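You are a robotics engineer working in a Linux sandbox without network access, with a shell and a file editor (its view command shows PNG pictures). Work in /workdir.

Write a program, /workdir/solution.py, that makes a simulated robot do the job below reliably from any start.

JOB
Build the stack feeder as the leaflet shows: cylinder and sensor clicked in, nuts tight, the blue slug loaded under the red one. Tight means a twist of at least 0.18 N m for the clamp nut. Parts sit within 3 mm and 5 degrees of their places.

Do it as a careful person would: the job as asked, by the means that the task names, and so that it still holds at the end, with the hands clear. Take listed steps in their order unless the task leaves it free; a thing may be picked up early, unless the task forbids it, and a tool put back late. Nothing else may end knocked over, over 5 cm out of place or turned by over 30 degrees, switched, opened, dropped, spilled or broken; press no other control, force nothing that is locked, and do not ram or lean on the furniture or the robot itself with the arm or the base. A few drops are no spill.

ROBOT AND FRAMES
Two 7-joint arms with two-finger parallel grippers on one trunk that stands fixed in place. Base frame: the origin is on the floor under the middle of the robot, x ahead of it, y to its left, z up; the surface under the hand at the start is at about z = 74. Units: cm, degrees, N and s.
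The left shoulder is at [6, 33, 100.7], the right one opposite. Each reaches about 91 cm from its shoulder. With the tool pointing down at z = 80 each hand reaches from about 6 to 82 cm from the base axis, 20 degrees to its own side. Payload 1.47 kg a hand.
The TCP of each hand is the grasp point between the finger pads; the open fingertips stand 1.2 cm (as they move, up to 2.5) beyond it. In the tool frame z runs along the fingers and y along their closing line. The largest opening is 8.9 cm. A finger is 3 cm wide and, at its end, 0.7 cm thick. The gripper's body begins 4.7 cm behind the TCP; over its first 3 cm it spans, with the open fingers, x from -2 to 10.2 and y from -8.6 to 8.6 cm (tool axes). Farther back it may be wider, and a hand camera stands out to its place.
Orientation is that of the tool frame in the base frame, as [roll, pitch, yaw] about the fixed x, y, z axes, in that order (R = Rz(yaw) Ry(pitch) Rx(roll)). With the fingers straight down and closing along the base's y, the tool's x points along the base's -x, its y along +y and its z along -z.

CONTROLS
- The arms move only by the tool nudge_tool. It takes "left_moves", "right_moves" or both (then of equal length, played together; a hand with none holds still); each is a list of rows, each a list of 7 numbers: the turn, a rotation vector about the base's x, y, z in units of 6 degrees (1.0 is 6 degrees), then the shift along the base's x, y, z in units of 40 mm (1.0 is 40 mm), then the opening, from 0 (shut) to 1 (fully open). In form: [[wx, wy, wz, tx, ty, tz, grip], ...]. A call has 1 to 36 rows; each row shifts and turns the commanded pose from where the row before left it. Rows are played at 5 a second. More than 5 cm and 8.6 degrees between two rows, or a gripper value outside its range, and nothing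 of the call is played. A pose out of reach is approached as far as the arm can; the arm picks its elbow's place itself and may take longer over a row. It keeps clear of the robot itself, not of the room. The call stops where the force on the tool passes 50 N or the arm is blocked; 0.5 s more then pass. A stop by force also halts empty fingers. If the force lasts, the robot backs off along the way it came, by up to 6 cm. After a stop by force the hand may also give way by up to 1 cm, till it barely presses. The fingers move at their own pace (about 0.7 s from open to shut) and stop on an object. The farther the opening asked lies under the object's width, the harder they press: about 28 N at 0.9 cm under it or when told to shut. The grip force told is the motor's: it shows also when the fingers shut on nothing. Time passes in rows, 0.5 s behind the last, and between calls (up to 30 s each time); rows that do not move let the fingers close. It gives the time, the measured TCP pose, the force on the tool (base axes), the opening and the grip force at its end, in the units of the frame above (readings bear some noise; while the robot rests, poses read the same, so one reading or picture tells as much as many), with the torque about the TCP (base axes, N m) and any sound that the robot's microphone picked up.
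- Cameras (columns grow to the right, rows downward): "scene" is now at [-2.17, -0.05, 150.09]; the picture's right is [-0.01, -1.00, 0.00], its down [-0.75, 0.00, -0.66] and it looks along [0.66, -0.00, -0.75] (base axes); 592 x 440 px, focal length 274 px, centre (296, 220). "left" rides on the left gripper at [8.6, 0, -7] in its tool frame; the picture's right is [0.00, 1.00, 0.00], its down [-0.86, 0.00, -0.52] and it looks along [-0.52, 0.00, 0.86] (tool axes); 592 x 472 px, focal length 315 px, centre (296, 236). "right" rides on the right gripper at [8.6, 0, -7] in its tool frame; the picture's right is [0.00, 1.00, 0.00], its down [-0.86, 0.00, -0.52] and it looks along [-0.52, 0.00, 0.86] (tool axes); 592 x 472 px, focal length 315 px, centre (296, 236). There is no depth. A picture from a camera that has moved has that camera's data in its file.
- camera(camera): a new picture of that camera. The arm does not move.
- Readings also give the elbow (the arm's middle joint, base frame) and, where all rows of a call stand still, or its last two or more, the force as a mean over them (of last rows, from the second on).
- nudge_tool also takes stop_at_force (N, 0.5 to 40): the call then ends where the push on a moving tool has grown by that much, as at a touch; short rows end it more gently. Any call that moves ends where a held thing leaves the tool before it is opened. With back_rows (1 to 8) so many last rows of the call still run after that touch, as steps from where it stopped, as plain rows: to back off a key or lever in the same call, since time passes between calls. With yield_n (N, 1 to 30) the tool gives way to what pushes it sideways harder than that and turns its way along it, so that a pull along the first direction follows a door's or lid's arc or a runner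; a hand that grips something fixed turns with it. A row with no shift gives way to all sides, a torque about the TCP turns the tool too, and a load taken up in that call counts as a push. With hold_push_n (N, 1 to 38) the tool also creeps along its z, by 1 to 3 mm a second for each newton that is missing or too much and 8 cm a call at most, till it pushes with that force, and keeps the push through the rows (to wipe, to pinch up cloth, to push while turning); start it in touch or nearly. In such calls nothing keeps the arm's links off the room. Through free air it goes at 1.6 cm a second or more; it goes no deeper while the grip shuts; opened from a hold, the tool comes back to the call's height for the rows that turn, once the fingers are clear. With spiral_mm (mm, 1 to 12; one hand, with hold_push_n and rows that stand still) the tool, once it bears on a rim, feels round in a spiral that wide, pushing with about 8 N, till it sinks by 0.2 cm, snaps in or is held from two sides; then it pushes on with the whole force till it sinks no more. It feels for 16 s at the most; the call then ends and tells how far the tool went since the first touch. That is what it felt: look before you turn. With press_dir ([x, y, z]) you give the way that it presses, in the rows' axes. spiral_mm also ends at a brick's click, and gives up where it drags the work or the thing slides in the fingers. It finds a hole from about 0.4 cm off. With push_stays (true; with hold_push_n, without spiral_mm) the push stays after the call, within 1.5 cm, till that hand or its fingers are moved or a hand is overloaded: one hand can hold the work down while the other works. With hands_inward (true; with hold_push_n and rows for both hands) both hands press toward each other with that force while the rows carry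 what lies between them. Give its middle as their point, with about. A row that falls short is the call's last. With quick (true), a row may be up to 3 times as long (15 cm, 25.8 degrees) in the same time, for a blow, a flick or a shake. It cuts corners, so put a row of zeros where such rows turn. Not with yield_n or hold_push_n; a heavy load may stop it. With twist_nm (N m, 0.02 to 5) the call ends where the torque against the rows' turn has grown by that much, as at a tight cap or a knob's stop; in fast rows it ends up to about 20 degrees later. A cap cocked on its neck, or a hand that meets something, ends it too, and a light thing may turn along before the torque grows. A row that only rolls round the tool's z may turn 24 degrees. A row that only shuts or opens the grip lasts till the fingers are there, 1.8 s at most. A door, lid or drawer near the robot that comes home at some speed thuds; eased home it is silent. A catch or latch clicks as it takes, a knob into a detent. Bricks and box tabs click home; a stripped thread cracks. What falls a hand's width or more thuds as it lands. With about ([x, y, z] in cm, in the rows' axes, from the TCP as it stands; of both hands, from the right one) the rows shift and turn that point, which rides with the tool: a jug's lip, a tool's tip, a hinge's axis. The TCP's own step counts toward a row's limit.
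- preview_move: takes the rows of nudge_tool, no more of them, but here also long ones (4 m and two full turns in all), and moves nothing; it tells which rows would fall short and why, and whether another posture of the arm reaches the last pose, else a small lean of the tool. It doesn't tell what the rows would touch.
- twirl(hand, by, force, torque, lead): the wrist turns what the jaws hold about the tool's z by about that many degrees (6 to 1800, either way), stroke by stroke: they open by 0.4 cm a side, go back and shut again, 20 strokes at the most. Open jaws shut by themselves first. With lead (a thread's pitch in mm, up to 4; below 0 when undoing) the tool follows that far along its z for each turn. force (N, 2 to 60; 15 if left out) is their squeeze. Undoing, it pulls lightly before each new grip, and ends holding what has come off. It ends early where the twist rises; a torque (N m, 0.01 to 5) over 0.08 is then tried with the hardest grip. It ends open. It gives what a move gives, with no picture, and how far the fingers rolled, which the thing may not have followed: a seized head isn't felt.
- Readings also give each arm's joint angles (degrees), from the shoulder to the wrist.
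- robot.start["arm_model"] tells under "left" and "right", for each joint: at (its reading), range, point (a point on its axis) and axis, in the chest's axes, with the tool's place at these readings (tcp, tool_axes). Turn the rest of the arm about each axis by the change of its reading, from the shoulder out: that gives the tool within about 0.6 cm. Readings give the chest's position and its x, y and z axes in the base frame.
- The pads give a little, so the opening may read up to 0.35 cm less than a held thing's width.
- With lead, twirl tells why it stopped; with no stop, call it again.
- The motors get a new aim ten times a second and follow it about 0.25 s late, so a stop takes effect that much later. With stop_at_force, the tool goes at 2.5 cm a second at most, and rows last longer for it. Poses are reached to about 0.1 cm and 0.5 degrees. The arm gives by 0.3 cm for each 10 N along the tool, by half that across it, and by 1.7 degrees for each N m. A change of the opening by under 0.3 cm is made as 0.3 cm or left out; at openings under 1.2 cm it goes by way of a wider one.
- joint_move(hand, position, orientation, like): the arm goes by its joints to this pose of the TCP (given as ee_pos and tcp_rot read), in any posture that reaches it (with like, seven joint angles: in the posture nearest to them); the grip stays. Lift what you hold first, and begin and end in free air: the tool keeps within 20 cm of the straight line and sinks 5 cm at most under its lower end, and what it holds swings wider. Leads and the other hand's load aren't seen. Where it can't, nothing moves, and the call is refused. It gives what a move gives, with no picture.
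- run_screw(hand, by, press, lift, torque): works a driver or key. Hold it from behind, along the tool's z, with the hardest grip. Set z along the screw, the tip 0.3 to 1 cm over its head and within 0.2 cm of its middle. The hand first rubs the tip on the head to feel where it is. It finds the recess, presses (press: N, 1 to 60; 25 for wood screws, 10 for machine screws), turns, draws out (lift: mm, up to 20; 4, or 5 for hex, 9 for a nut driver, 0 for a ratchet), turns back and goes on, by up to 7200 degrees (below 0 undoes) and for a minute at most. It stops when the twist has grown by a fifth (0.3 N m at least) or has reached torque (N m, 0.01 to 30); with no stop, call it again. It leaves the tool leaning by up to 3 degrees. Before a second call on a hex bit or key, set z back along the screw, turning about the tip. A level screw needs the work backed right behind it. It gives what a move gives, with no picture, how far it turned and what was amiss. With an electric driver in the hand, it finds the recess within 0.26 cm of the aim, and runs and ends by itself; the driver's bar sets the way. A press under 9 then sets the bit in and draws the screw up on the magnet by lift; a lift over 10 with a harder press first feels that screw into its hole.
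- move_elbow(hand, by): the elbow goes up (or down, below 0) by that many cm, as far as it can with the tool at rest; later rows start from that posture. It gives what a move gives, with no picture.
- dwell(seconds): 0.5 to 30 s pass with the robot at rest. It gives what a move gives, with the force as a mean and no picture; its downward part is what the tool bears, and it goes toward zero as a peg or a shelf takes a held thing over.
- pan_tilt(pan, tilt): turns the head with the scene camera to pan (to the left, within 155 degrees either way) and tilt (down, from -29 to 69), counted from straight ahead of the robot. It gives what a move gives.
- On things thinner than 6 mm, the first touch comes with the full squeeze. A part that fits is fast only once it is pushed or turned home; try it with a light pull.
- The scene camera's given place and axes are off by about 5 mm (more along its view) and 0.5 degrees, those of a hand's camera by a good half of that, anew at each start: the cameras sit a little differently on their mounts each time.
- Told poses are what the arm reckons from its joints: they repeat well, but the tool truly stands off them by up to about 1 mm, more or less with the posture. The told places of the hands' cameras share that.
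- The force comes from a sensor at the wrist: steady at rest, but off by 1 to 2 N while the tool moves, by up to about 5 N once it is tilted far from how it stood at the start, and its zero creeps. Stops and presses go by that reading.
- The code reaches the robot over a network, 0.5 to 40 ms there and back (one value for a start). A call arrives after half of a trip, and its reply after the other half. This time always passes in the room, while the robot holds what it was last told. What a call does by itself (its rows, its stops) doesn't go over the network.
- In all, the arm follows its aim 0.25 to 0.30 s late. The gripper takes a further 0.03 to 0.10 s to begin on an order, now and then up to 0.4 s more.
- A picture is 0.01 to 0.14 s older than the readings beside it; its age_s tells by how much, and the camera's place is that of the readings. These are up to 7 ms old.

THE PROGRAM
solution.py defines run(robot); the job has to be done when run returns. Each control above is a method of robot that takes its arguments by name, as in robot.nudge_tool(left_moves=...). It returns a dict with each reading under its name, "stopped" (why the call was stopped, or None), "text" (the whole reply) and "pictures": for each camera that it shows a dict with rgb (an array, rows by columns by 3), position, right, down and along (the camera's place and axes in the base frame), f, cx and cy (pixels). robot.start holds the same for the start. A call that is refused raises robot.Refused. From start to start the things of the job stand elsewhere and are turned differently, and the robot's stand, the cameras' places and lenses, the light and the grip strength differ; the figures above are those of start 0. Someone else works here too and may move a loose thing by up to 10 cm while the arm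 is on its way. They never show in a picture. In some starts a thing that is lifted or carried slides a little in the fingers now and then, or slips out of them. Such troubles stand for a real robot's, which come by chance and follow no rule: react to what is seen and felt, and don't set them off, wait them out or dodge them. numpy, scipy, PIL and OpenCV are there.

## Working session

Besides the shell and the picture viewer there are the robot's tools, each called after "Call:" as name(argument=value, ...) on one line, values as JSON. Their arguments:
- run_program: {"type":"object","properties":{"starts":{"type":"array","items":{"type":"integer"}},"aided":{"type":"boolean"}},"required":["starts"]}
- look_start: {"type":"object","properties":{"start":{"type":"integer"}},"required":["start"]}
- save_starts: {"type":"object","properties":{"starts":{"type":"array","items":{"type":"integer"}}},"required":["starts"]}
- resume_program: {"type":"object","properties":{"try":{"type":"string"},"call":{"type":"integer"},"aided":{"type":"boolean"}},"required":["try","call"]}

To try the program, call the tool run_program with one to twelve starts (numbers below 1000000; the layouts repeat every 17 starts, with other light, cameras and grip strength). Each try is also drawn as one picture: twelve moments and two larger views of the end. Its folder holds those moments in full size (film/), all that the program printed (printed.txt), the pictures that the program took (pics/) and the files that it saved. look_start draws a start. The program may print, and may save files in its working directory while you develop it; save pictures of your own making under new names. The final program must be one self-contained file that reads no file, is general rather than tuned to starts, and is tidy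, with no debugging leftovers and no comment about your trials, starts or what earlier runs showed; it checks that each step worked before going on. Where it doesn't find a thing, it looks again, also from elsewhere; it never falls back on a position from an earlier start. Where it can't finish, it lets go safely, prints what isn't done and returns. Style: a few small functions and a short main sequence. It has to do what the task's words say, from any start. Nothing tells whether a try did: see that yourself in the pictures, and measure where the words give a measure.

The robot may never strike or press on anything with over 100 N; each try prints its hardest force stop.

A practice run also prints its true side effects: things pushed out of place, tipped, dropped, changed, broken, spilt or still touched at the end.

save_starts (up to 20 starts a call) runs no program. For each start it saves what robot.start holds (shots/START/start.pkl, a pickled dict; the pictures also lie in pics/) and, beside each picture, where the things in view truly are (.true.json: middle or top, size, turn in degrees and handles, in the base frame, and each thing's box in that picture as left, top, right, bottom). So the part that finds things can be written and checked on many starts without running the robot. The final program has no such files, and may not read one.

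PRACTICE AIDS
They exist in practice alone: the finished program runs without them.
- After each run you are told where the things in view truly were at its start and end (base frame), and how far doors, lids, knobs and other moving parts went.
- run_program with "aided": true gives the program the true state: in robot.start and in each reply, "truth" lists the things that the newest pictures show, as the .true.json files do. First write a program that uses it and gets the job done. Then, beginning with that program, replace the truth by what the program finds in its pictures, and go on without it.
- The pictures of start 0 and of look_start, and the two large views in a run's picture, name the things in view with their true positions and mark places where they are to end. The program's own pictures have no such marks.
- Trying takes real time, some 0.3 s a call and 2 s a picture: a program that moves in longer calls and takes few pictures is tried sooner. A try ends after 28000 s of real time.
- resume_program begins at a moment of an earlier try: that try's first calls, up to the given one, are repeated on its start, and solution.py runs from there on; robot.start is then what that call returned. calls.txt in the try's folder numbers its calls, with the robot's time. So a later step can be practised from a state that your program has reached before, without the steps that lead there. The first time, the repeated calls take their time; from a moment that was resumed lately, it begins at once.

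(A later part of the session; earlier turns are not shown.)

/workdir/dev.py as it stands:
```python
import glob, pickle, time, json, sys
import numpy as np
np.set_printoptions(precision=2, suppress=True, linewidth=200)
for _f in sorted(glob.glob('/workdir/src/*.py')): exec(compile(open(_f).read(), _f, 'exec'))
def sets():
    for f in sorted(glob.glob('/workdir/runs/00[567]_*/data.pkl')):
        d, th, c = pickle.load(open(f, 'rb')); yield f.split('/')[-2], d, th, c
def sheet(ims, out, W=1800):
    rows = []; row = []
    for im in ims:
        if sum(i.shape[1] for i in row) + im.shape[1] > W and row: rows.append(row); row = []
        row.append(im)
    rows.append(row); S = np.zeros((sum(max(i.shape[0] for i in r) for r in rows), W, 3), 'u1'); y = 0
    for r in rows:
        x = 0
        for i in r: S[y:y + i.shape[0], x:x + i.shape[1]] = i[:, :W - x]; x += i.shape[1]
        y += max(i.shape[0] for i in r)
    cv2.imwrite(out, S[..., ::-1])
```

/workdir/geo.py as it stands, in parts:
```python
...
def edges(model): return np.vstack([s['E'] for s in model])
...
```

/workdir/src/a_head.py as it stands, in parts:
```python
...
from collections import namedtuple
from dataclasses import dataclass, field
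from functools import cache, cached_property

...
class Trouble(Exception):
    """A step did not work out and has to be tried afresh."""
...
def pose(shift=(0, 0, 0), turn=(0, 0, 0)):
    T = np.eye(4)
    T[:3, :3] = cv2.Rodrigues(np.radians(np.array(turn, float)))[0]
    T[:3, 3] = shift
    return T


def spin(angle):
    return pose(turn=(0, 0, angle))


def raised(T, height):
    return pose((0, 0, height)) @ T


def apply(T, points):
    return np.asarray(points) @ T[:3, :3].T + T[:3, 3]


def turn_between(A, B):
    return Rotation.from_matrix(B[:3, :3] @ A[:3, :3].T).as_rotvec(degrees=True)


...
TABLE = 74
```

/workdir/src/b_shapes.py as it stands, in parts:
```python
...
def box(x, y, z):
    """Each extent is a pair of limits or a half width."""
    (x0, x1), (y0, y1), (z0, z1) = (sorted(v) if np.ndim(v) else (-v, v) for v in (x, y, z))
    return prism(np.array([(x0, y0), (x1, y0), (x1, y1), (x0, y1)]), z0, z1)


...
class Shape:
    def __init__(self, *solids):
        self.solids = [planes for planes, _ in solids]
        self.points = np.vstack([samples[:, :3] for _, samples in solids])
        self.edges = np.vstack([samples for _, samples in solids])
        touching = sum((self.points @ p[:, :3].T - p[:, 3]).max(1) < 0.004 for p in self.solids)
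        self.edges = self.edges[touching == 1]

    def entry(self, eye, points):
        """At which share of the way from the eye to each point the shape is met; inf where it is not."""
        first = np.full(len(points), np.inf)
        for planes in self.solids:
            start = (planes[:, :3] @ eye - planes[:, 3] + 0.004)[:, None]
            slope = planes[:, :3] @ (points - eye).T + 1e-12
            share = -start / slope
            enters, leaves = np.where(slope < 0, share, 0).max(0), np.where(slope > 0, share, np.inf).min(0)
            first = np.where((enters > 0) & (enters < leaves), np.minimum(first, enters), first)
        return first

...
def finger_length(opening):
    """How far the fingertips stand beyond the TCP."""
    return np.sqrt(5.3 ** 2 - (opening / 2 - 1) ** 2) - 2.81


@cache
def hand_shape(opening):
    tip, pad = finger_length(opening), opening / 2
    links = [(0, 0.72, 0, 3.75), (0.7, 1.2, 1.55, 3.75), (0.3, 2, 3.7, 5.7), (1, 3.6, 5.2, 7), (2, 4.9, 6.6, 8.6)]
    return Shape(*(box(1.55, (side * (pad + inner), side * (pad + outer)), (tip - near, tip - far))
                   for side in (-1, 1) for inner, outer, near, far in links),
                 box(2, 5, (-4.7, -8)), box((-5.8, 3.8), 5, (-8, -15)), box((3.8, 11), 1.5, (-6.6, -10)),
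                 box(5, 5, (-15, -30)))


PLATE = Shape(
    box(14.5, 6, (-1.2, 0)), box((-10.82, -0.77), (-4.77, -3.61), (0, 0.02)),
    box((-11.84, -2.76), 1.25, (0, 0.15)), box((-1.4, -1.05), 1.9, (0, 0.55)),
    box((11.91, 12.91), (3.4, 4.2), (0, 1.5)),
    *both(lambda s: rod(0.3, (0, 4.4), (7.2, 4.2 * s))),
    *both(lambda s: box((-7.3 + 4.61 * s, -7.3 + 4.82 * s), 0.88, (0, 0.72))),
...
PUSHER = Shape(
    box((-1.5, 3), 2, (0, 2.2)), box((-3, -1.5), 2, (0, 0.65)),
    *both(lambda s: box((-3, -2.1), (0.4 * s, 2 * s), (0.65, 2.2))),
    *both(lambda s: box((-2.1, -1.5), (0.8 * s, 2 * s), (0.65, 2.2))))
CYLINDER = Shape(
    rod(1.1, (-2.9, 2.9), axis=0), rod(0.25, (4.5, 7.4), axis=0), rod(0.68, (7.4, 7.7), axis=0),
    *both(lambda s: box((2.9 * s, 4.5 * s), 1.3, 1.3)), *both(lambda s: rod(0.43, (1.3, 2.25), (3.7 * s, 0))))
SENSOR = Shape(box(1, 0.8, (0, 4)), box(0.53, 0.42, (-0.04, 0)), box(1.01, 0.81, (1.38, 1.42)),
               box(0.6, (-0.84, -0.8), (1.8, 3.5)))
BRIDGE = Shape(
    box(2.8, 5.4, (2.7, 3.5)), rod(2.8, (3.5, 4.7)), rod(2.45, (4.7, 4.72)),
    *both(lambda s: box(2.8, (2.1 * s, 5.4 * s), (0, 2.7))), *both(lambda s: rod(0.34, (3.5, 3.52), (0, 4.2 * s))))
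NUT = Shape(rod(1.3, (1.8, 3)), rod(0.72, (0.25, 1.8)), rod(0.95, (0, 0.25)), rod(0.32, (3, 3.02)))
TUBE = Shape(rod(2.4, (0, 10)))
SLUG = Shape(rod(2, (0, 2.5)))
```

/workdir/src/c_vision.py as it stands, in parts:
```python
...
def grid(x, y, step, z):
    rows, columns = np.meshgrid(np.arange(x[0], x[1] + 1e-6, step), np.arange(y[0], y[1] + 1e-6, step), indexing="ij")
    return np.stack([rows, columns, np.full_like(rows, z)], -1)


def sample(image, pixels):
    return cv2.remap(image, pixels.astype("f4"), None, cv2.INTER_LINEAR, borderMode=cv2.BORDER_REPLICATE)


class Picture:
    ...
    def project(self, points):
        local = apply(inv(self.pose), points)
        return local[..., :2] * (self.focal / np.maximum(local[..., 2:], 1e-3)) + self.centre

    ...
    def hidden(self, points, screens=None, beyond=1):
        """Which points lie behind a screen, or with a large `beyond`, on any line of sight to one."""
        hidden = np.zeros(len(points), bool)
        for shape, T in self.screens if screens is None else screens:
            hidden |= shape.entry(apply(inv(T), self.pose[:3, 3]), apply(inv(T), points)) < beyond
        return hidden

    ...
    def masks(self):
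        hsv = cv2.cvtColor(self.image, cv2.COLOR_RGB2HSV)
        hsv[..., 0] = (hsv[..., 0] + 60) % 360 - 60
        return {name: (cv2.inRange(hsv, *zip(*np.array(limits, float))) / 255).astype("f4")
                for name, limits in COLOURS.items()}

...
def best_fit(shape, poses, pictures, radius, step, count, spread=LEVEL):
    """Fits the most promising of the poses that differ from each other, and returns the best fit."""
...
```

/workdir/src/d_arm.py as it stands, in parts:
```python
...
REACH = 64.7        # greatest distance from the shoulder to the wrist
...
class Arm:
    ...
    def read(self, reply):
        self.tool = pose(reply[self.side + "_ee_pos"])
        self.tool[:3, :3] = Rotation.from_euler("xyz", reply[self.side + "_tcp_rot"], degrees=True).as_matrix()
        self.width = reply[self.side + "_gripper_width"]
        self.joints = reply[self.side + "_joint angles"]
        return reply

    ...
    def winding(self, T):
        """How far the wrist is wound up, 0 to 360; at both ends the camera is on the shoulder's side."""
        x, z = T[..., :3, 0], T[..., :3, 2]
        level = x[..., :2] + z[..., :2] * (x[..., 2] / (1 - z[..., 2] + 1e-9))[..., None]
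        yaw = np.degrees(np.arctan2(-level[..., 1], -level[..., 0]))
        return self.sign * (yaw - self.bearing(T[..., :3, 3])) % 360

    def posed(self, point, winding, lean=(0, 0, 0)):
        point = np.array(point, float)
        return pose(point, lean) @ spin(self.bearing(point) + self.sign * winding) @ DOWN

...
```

View /workdir/v/a.png

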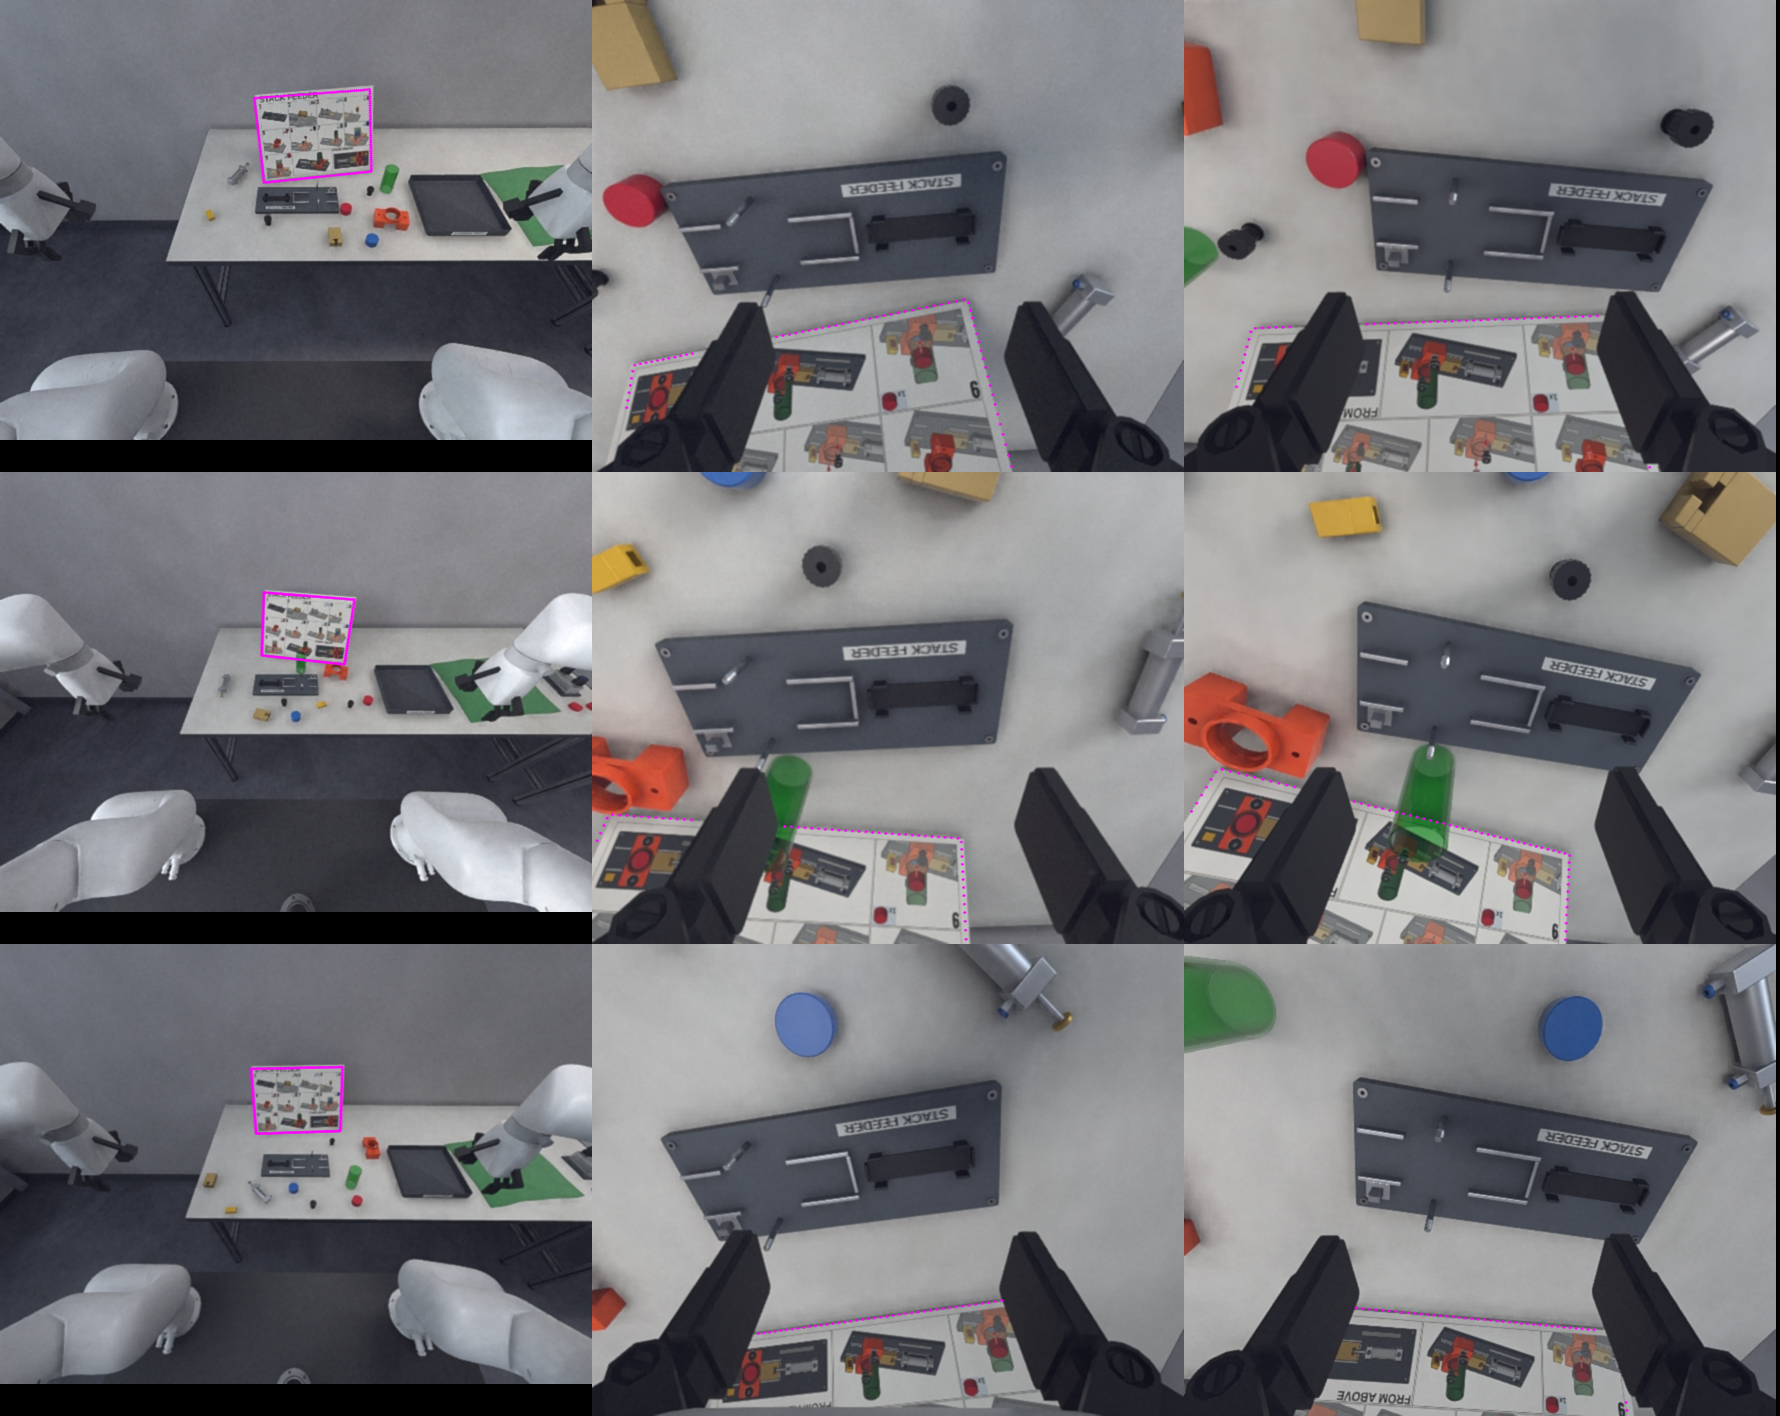

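```bash
cd /workdir && python3 - <<'E'
p='src/b_shapes.py'; s=open(p).read()
old=s[s.index("@cache\ndef hand_shape"):s.index("PLATE = Shape(")]
new='''def hand_boxes(opening):
    tip, pad = finger_length(opening), opening / 2
    links = [(0, 0.72, 0, 3.75), (0.7, 1.2, 1.55, 3.75), (0.3, 2, 3.7, 5.7), (1, 3.6, 5.2, 7), (2, 4.9, 6.6, 8.6)]
    fingers = [((-1.55, 1.55), (side * (pad + inner), side * (pad + outer)), (tip - near, tip - far))
               for side in (-1, 1) for inner, outer, near, far in links]
    return fingers + [((-2, 2), (-5, 5), (-4.7, -8)), ((-5.8, 3.8), (-5, 5), (-8, -15)),
                      ((3.8, 11), (-1.5, 1.5), (-6.6, -10)), ((-5, 5), (-5, 5), (-15, -28))]


@cache
def hand_shape(opening):
    return Shape(*(box(*extents) for extents in hand_boxes(opening)))


@cache
def hand_points(opening):
    return np.array([(x, y, z) for xs, ys, zs in hand_boxes(opening)
                     for x in np.linspace(*xs, 4) for y in np.linspace(*ys, 4) for z in zs])


'''
s=s.replace(old,new)
s=s.replace('''        self.solids = [planes for planes, _ in solids]
        self.points = np.vstack([samples[:, :3] for _, samples in solids])
        self.edges = np.vstack([samples for _, samples in solids])
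        touching = sum((self.points @ p[:, :3].T - p[:, 3]).max(1) < 0.004 for p in self.solids)
        self.edges = self.edges[touching == 1]
''','''        self.solids = solids
        samples = np.vstack([samples for _, samples in solids])
        self.points = samples[:, :3]
        touching = sum((self.points @ planes[:, :3].T - planes[:, 3]).max(1) < 0.004 for planes, _ in solids)
        self.edges = samples[touching == 1]

    def moved(self, T):
        """The solids of the shape at the pose T."""
        turn = T[:3, :3].T
        return [(np.c_[planes[:, :3] @ turn, planes[:, 3] + planes[:, :3] @ turn @ T[:3, 3]],
                 np.c_[(apply(T, samples[:, :3]), *(samples[:, k:k + 3] @ turn for k in (3, 6, 9)), samples[:, 12])])
                for planes, samples in self.solids]

    def middle(self, T=np.eye(4)):
        points = apply(T, self.points)
        return (points.min(0) + points.max(0)) / 2
''')
s=s.replace("        for planes in self.solids:\n            start","        for planes, _ in self.solids:\n            start")
s+='''LEAFLET = Shape(*Shape(box(21, (0, 29.7), (-0.02, 0))).moved(pose((0, 0, 0.55), (61, 0, 0))))


# ---------------------------------------------------------------- parts

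X, Y, Z = np.eye(3)
Handle = namedtuple("Handle", "middle across width depth round_about", defaults=[None])
Grasp = namedtuple("Grasp", "tool middle width cost")
UPRIGHT, SIDES, ENDS, OVER = [(0, 0, 0)], [(90, 0, 0), (-90, 0, 0)], [(0, 90, 0), (0, -90, 0)], [(180, 0, 0)]
GAP = 1.2  # by so much the fingers open wider than a part


@dataclass
class Part:
    name: str
    shape: Shape
    colour: str
    place: tuple       # on the plate
    entry: float       # so far above its place it first meets the assembly
    lies: list         # the turns in which it can lie, the right one first
    handles: list      # where it can be held, the best one first
    symmetry: int = 1  # it fits in so many turns about the vertical
    tips_from: tuple = ()  # turns from which it falls into the right one

    def resting(self, turn):
        """The pose in which the part lies on the origin."""
        T = pose(turn=turn)
        return pose((*-self.shape.middle(T)[:2], -apply(T, self.shape.points)[:, 2].min())) @ T

    @cached_property
    def grasps(self):
        grasps = []
        pitches = np.add.outer((0, 90, 180, 270), (-30, -15, -7, 0, 7, 15, 30, 45)).ravel()
        for rank, handle in enumerate(self.handles):
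            axis, step = (Z, 180) if handle.round_about is None else (handle.round_about, 18)
            side = np.roll(handle.across, 1)
            start = pose(handle.middle)
            start[:3, :3] = np.c_[np.cross(handle.across, side), handle.across, side]
            for angle, pitch in product(range(0, 180, step), pitches):
                for flip in (0, 180):
                    T = pose(handle.middle, axis * angle) @ pose(-np.array(handle.middle)) @ start
                    T = T @ pose(turn=Y * pitch) @ spin(flip)
                    depth = min(handle.depth, self.room_for_fingers(T, handle.width))
                    if depth > -0.35:
                        tool = T @ pose(Z * (depth - finger_length(handle.width)))
                        grasps.append(Grasp(tool, handle.middle, handle.width, rank + 2 * (handle.depth - depth)))
        return grasps

    def room_for_fingers(self, T, width):
        """How far fingertips can go along T before they near a face on which the part may lie."""
        tips = apply(T, list(product((-1.55, 1.55), np.array((-1, 1)) * ((width + GAP) / 2 + 0.72), (0,))))
        low, high, way = self.shape.points.min(0), self.shape.points.max(0), T[:3, 2]
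        room = np.where(way > 0, high - tips.max(0), tips.min(0) - low) - 0.2
        facing = np.abs(way) > 0.45
        return (room[facing] / np.abs(way[facing])).min()


def nut(name, y):
    return Part(name, NUT, "black", (7.2, y, 3.5), 1, UPRIGHT + ENDS[:1] + OVER + [(0, 79, 0)],
                [Handle((0, 0, 2.4), X, 2.6, 0.55, Z)], symmetry=20)


def slug(colour):
    return Part(colour + " slug", SLUG, colour, (7.2, 0, 12.7), 0.8, UPRIGHT + ENDS[:1],
                [Handle((0, 0, 1.25), X, 4, 0, Z)], symmetry=20)


PARTS = [
    Part("pusher", PUSHER, "tan", (2.05, 0, 0), 0.85, UPRIGHT + SIDES + ENDS + OVER,
         [Handle((0, 0, 1.1), Y, 4, 0), Handle((0, 0, 1.1), X, 6, 0.2), Handle((0.5, 0, 1.1), Z, 2.2, 0.5)]),
    Part("cylinder", CYLINDER, "silver", (-7.3, 0, 1.45), 1.45, UPRIGHT + SIDES,
         [Handle((0, 0, 0), Y, 2.2, 0.7, X)], tips_from=((27, 0, 0), (-27, 0, 0))),
    Part("sensor", SENSOR, "yellow", (12.41, 3.8, 0), 1.5, UPRIGHT + SIDES + ENDS + OVER,
         [Handle((0, 0, 2.2), X, 2, 0.6), Handle((0, 0, 2.2), Y, 1.6, 0.4)]),
    Part("bridge", BRIDGE, "orange", (7.2, 0, 0), 4.4, UPRIGHT + SIDES[:1] + ENDS[:1] + OVER,
         [Handle((0, 0, 3.1), X, 5.6, 0.55), Handle((0, 3.8, 1.9), X, 5.6, 0.5), Handle((0, 4.4, 1.75), Z, 3.5, 0.5)],
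         symmetry=2),
    nut("near nut", -4.2), nut("far nut", 4.2),
    Part("tube", TUBE, "green", (7.2, 0, 3.5), 1.2, UPRIGHT + ENDS[:1], [Handle((0, 0, 7.5), X, 4.8, 0.5, Z)], symmetry=20),
    slug("blue"), slug("red")]
'''
open(p,'w').write(s)
E
sed -i 's/^from dataclasses import dataclass, field/from dataclasses import dataclass/; s/^from functools import cache, cached_property/from functools import cache, cached_property\nfrom itertools import product/' src/a_head.py
cat > src/e_plan.py <<'E'


# ---------------------------------------------------------------- the table top

CELL = 0.25
GROUND = grid((25, 110), (-65, 65), CELL, TABLE)
BODIES = {"tan": (0.3, 1.9, 2.2), "yellow": (0.3, 1.3, 1.6), "orange": (2.8, 3.4, 4.7), "green": (1, 9.5, 10),
          "red": (0.3, 2.2, 2.5), "blue": (0.3, 2.2, 2.5), "black": (1.9, 2.9, 3.5)}  # two heights in it, and its top


def widened(heights, margin):
    size = 2 * round(margin / CELL) + 1
    return cv2.dilate(heights, cv2.getStructuringElement(cv2.MORPH_ELLIPSE, (size, size)))


def cells_of(points):
    cells = np.clip((points[..., :2] - GROUND[0, 0, :2]) / CELL + 0.5, 0, np.array(GROUND.shape[:2]) - 1).astype(int)
    return cells[..., 0], cells[..., 1]


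def heights_of(things):
    heights = np.zeros(GROUND.shape[:2], "f4")
    for shape, T in things:
        area = tuple(slice(cells.min(), cells.max() + 1) for cells in cells_of(apply(T, shape.points)))
        share = shape.entry(apply(inv(T), T[:3, 3] + 1e4 * Z), apply(inv(T), GROUND[area].reshape(-1, 3)))
        heights[area] = np.maximum(heights[area], ((1 - share) * (T[2, 3] + 1e4 - TABLE)).reshape(heights[area].shape))
    return heights


def footprints(picture, colour, levels, known):
    """The cells above which the picture shows the colour at all these heights, apart from known things."""
    hit = np.ones(GROUND.shape[:2], bool)
    for level in levels:
        pixels = picture.project(GROUND + level * Z)
        hit &= (sample(picture.masks[colour], pixels) > 0.5) & picture.inside(pixels)
    for level in levels:
        hit[hit] = ~picture.hidden(GROUND[hit] + level * Z, picture.screens + known, beyond=np.inf)
    return hit.astype("f4")


def sightings(part, picture, known):
    """Places where the picture shows a patch of the part's colour and size, the likeliest first."""
    sizes = np.ptp(part.shape.points, axis=0)
    patch = footprints(picture, part.colour, [part.shape.middle(part.resting(part.lies[0]))[2] * 0.8], known)
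    if part.colour in ("black", "silver"):
        patch = cv2.morphologyEx(patch, cv2.MORPH_OPEN, np.ones((5, 5)))
    inner, outer = (cv2.GaussianBlur(patch, (0, 0), k * np.prod(sizes) ** (1 / 3) / CELL) for k in (0.4, 1))
    score = inner - 1.6 * outer
    peaks = (score == widened(score, 5)) & (score > 0.04)
    return GROUND[peaks][np.argsort(-score[peaks])]


class Surroundings:
    """How high things stand on the table: those known by shape, and those that show in the pictures."""

    def __init__(self, known, pictures, without=()):
        self.known = widened(heights_of(known), 0.25)
        seen = np.max([footprints(picture, colour, levels, known) * top
                       for picture in pictures for colour, (*levels, top) in BODIES.items()], 0)
        self.heights = np.maximum(seen * (widened(heights_of(without), 1) == 0), heights_of(known))
        self.layers = np.dstack([self.known] + [widened(self.heights, margin) for margin in (0.25, 0.75, 1.75)])

    def crowding(self, points):
        """The cost of each set of points standing where it does, by how near it comes to things."""
        inside = (self.layers[cells_of(points)] + TABLE + 0.1 > points[..., 2:]).any(-2)
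        return inside @ (1e4, 20, 3, 0.7)

    def shortfall(self, points):
        """How much higher the points have to be to pass over everything."""
        return (self.layers[..., -1][cells_of(points)] + TABLE + 1.5 - points[..., 2]).max()

    def free_spots(self, radius):
        free = cv2.distanceTransform((self.heights == 0).astype("u1"), cv2.DIST_L2, 5) * CELL
        free[(np.abs(GROUND[..., 0] - 52) > 14) | (np.abs(GROUND[..., 1]) > 30)] = 0
        spots = []
        while free.max() > radius and len(spots) < 8:
            spots.append(GROUND.reshape(-1, 3)[free.argmax()])
            free[norm(GROUND - spots[-1], axis=2) < 7] = 0
        return spots


# ---------------------------------------------------------------- planning

Move = namedtuple("Move", "arm grasp target final")


def effort(arms, part, places, around, lean_limit=62, lift=2):
    """The cost of holding the part at each of the places, by each arm with each grasp."""
    tools = np.array(places)[:, None] @ np.array([grasp.tool for grasp in part.grasps])
    hands = np.array([hand_points(grasp.width + GAP) for grasp in part.grasps], "f4")
    lean = np.degrees(np.arccos(np.clip(-tools[..., 2, 2], -1, 1)))
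    costs = np.array([arm.strain(raised(tools, lift), lean) for arm in arms]) + np.where(lean > lean_limit, np.inf, 0)
    for place, usable in enumerate(np.isfinite(costs).any(0)):
        T = tools[place, usable].astype("f4")
        costs[:, place, usable] += around.crowding(hands[usable] @ T[:, :3, :3].transpose(0, 2, 1) + T[:, None, :3, 3])
    return np.hstack(costs + np.array([grasp.cost for grasp in part.grasps]) / 2)


def plan(arms, part, start, goal, around, whim):
    """The next move on the cheapest way to the goal, which may lead by way of free spots on the table."""
    def noisy(costs):
        return costs + whim * np.random.default_rng(round(100 * whim)).random(costs.shape)

    targets = [goal @ spin(360 * k / part.symmetry) for k in range(part.symmetry)]
    picking = noisy(effort(arms, part, [start], around)[0])
    placing = noisy(effort(arms, part, targets, around, 20, part.entry + 1))
    if (picking + placing).min() > 4:
        lies = [part.resting(turn) for turn in (*part.lies, *part.tips_from)]
        spots = [pose(spot) @ spin(yaw) for spot in around.free_spots(np.ptp(part.shape.points, axis=0).max() / 2 + 1)
                 for yaw in range(0, 360, 30)]
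        stops = [spot @ lie for spot in spots for lie in lies]
        if stops:
            holding = noisy(effort(arms, part, stops, around))
            onward = np.full(holding.shape, np.inf)
            for _ in range(4):
                remaining = (holding + np.minimum(placing.min(0), onward.min(0))).min(1).reshape(len(spots), -1)
                remaining[:, len(part.lies):] = remaining[:, :1]
                onward = holding + 4 + remaining.reshape(-1, 1)
            placing, targets = np.vstack([placing, onward]), targets + stops
    total = picking + placing
    if total.min() > 1e3:
        raise Trouble("no hand can get at it")
    target, choice = np.unravel_index(total.argmin(), total.shape)
    arm, grasp = divmod(choice, len(part.grasps))
    return Move(arms[arm], part.grasps[grasp], targets[target], target < part.symmetry)
E
python3 - <<'E'
p='/workdir/src/d_arm.py'; s=open(p).read()
s=s.replace('''    def posed(self''','''    def strain(self, T, lean):
        """The cost of tool poses that lean by so much; inf where the arm cannot take them."""
        stretch, wound = self.stretch(T), np.abs(self.winding(T) - 180)
        bearing = np.radians(self.bearing(T[..., :3, 3]))
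        outward = T[..., 0, 2] * np.cos(bearing) + T[..., 1, 2] * np.sin(bearing)
        able = (stretch <= REACH) & (wound < 165 - 0.7 * lean) & (outward < 0.55)
        return np.where(able, lean / 25 + (wound / 165) ** 8 + (stretch / REACH) ** 8 / 2, np.inf)

    def posed(self''')
open(p,'w').write(s)
E
cat > t_scene.py <<'E'
from dev import *
cal = pickle.load(open('cal.pkl', 'rb')); ims = []
TN = {'pusher': 'feed pusher', 'cylinder': 'feed cylinder', 'sensor': 'light sensor', 'bridge': 'tube bridge', 'near nut': 'clamp nut', 'tube': 'stack tube', 'blue slug': 'test slug', 'red slug': 'test slug'}
for name, d, th, c in sets():
    t = [t for t in th if t['name'] == 'leaflet'][0]
    true = pose((*t['centre'][:2], TABLE)) @ spin(t['yaw']) @ pose((0, -9.65, 0))
    plate = cal[name, 'left'][1]
    sc = Picture(d['scene']); t0 = time.time()
    g = best_fit(PLATE, [plate], [sc], 4, .3, 1)
    sc.pose = pose(plate[:3, 3] - g.pose[:3, 3]) @ sc.pose
    f = best_fit(LEAFLET, [pose((80, 0, TABLE)) @ spin(a) for a in range(-116, -63, 2)], [sc], 25, .6, 1)
    s = f'{name} leaflet {(inv(true) @ f.pose)[:2, 3]} {turn_between(true, f.pose)[2]:.1f} {f.support:.2f}'
    known = [(PLATE, plate), (LEAFLET, f.pose)]
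    for part in PARTS:
        if part.name not in TN: continue
        c = sightings(part, sc, known); tr = np.array([t['centre'][:2] for t in th if t['name'] == TN[part.name]])
        s += f' | {part.name[:4]} ' + ','.join('%.1f' % norm(tr - q[:2], axis=1).min() for q in c[:3])
    t1 = time.time(); S = Surroundings(known, [sc])
    print(s, '%.1f %.1f' % (t1 - t0, time.time() - t1))
    ims.append(cv2.applyColorMap(np.clip(S.heights * 25, 0, 255).astype('u1'), cv2.COLORMAP_TURBO)[:300, 40:490, ::-1][::-1, ::-1])
sheet(ims, 'v/a.png')
E
python3 t_scene.py
```

```text
005_start18 leaflet [0.53 1.21] 0.5 0.70 | push 0.6,42.5 | cyli 2.9,58.7,61.4 | sens 0.7,43.3 | brid 2.2 | near 1.3,0.7 | tube 5.5 | blue 0.5 | red  0.6 1.1 0.2
006_start17 leaflet [0.26 1.5 ] 0.0 0.73 | push 0.3,25.5 | cyli 1.4,48.2,48.0 | sens 0.8 | brid 1.5 | near 0.5,0.4 | tube 1.4,63.3 | blue 0.5 | red  0.1 1.1 0.2
006_start19 leaflet [0.28 1.08] -0.8 0.75 | push 0.5,17.8 | cyli 40.5,49.8,18.2 | sens 0.2 | brid 1.3 | near 0.7,0.4,52.0 | tube 2.0 | blue 0.4 | red  0.3 1.1 0.2
006_start20 leaflet [-0.05 -0.14] -0.2 0.75 | push 0.4,22.3 | cyli 2.7,47.6,26.0 | sens 0.3,20.6 | brid 1.7 | near 0.8,0.8 | tube 3.5 | blue 0.6 | red  0.5 1.1 0.2
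006_start21 leaflet [0.31 1.46] -1.5 0.70 | push 1.3,17.7 | cyli 2.4,31.4,18.7 | sens 0.2 | brid 0.4 | near 0.5,1.1 | tube 4.4 | blue 0.5 | red  0.4 1.1 0.2
006_start22 leaflet [0.86 1.7 ] 0.5 0.77 | push 0.0,21.1 | cyli 2.5,48.4,20.2 | sens 0.8,23.0 | brid 2.4 | near 0.6,0.3 | tube 2.9,40.3,39.8 | blue 0.7 | red  0.5 1.1 0.2
006_start23 leaflet [-0.01  0.12] -0.1 0.85 | push 0.7,32.9 | cyli 1.9,40.9,74.0 | sens 0.7 | brid 2.2 | near 0.8,0.5,45.5 | tube 3.9 | blue 0.6 | red  0.3 1.0 0.2
006_start24 leaflet [-0.03  0.82] -0.4 0.81 | push 0.4,13.8 | cyli 2.8,22.9,28.2 | sens 0.5 | brid 2.1 | near 0.7,0.5,38.9 | tube 3.6,55.6,48.1 | blue 0.3 | red  0.2 1.0 0.2
006_start25 leaflet [-0.08  1.75] 1.6 0.76 | push 0.3,7.9 | cyli 5.7,87.8,27.5 | sens 0.6 | brid 1.5 | near 1.1,1.0,46.7 | tube 1.7 | blue 0.7 | red  0.5 1.0 0.2
007_start26 leaflet [-0.25  0.17] -0.9 0.92 | push 0.5,28.4 | cyli 2.4,47.5,33.8 | sens 0.2,28.7 | brid 1.7 | near 0.8,1.0,34.0 | tube 4.3,57.9,46.5 | blue 0.7 | red  0.8 1.0 0.2
007_start27 leaflet [0.42 0.42] 0.0 0.87 | push 0.9,17.6 | cyli 4.6,27.1,16.4 | sens 0.6 | brid 1.4 | near 1.3,0.7,54.0 | tube 5.2 | blue 0.7 | red  0.6 1.0 0.2
007_start29 leaflet [-0.04  0.23] -0.6 0.87 | push 0.5,27.5 | cyli 2.0,32.1,89.0 | sens 0.5 | brid 2.1 | near 0.6,0.6,60.8 | tube 2.4 | blue 0.6 | red  0.5 1.0 0.2
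007_start31 leaflet [0.26 1.3 ] 0.3 0.70 | push 0.2,17.7 | cyli 2.5,84.8,43.5 | sens 0.2,19.8,20.1 | brid 2.4 | near 0.6,1.0,35.9 | tube 3.1 | blue 0.4 | red  0.7 1.0 0.2
007_start32 leaflet [ 0.29 -0.4 ] 0.1 0.82 | push 0.5,8.7 | cyli 53.7,2.6,17.4 | sens 0.5 | brid 1.3 | near 0.9,0.7 | tube 40.6,4.1 | blue 0.6 | red  0.4,10.8 1.1 0.2
007_start33 leaflet [-0.11  0.41] -1.0 0.91 | push 0.5,20.7 | cyli 61.3,48.8,38.9 | sens 0.9,18.4 | brid 0.6 | near 0.8,0.5,45.8 | tube 2.6,56.1,54.9 | blue 0.5 | red  0.6 1.0 0.2
```

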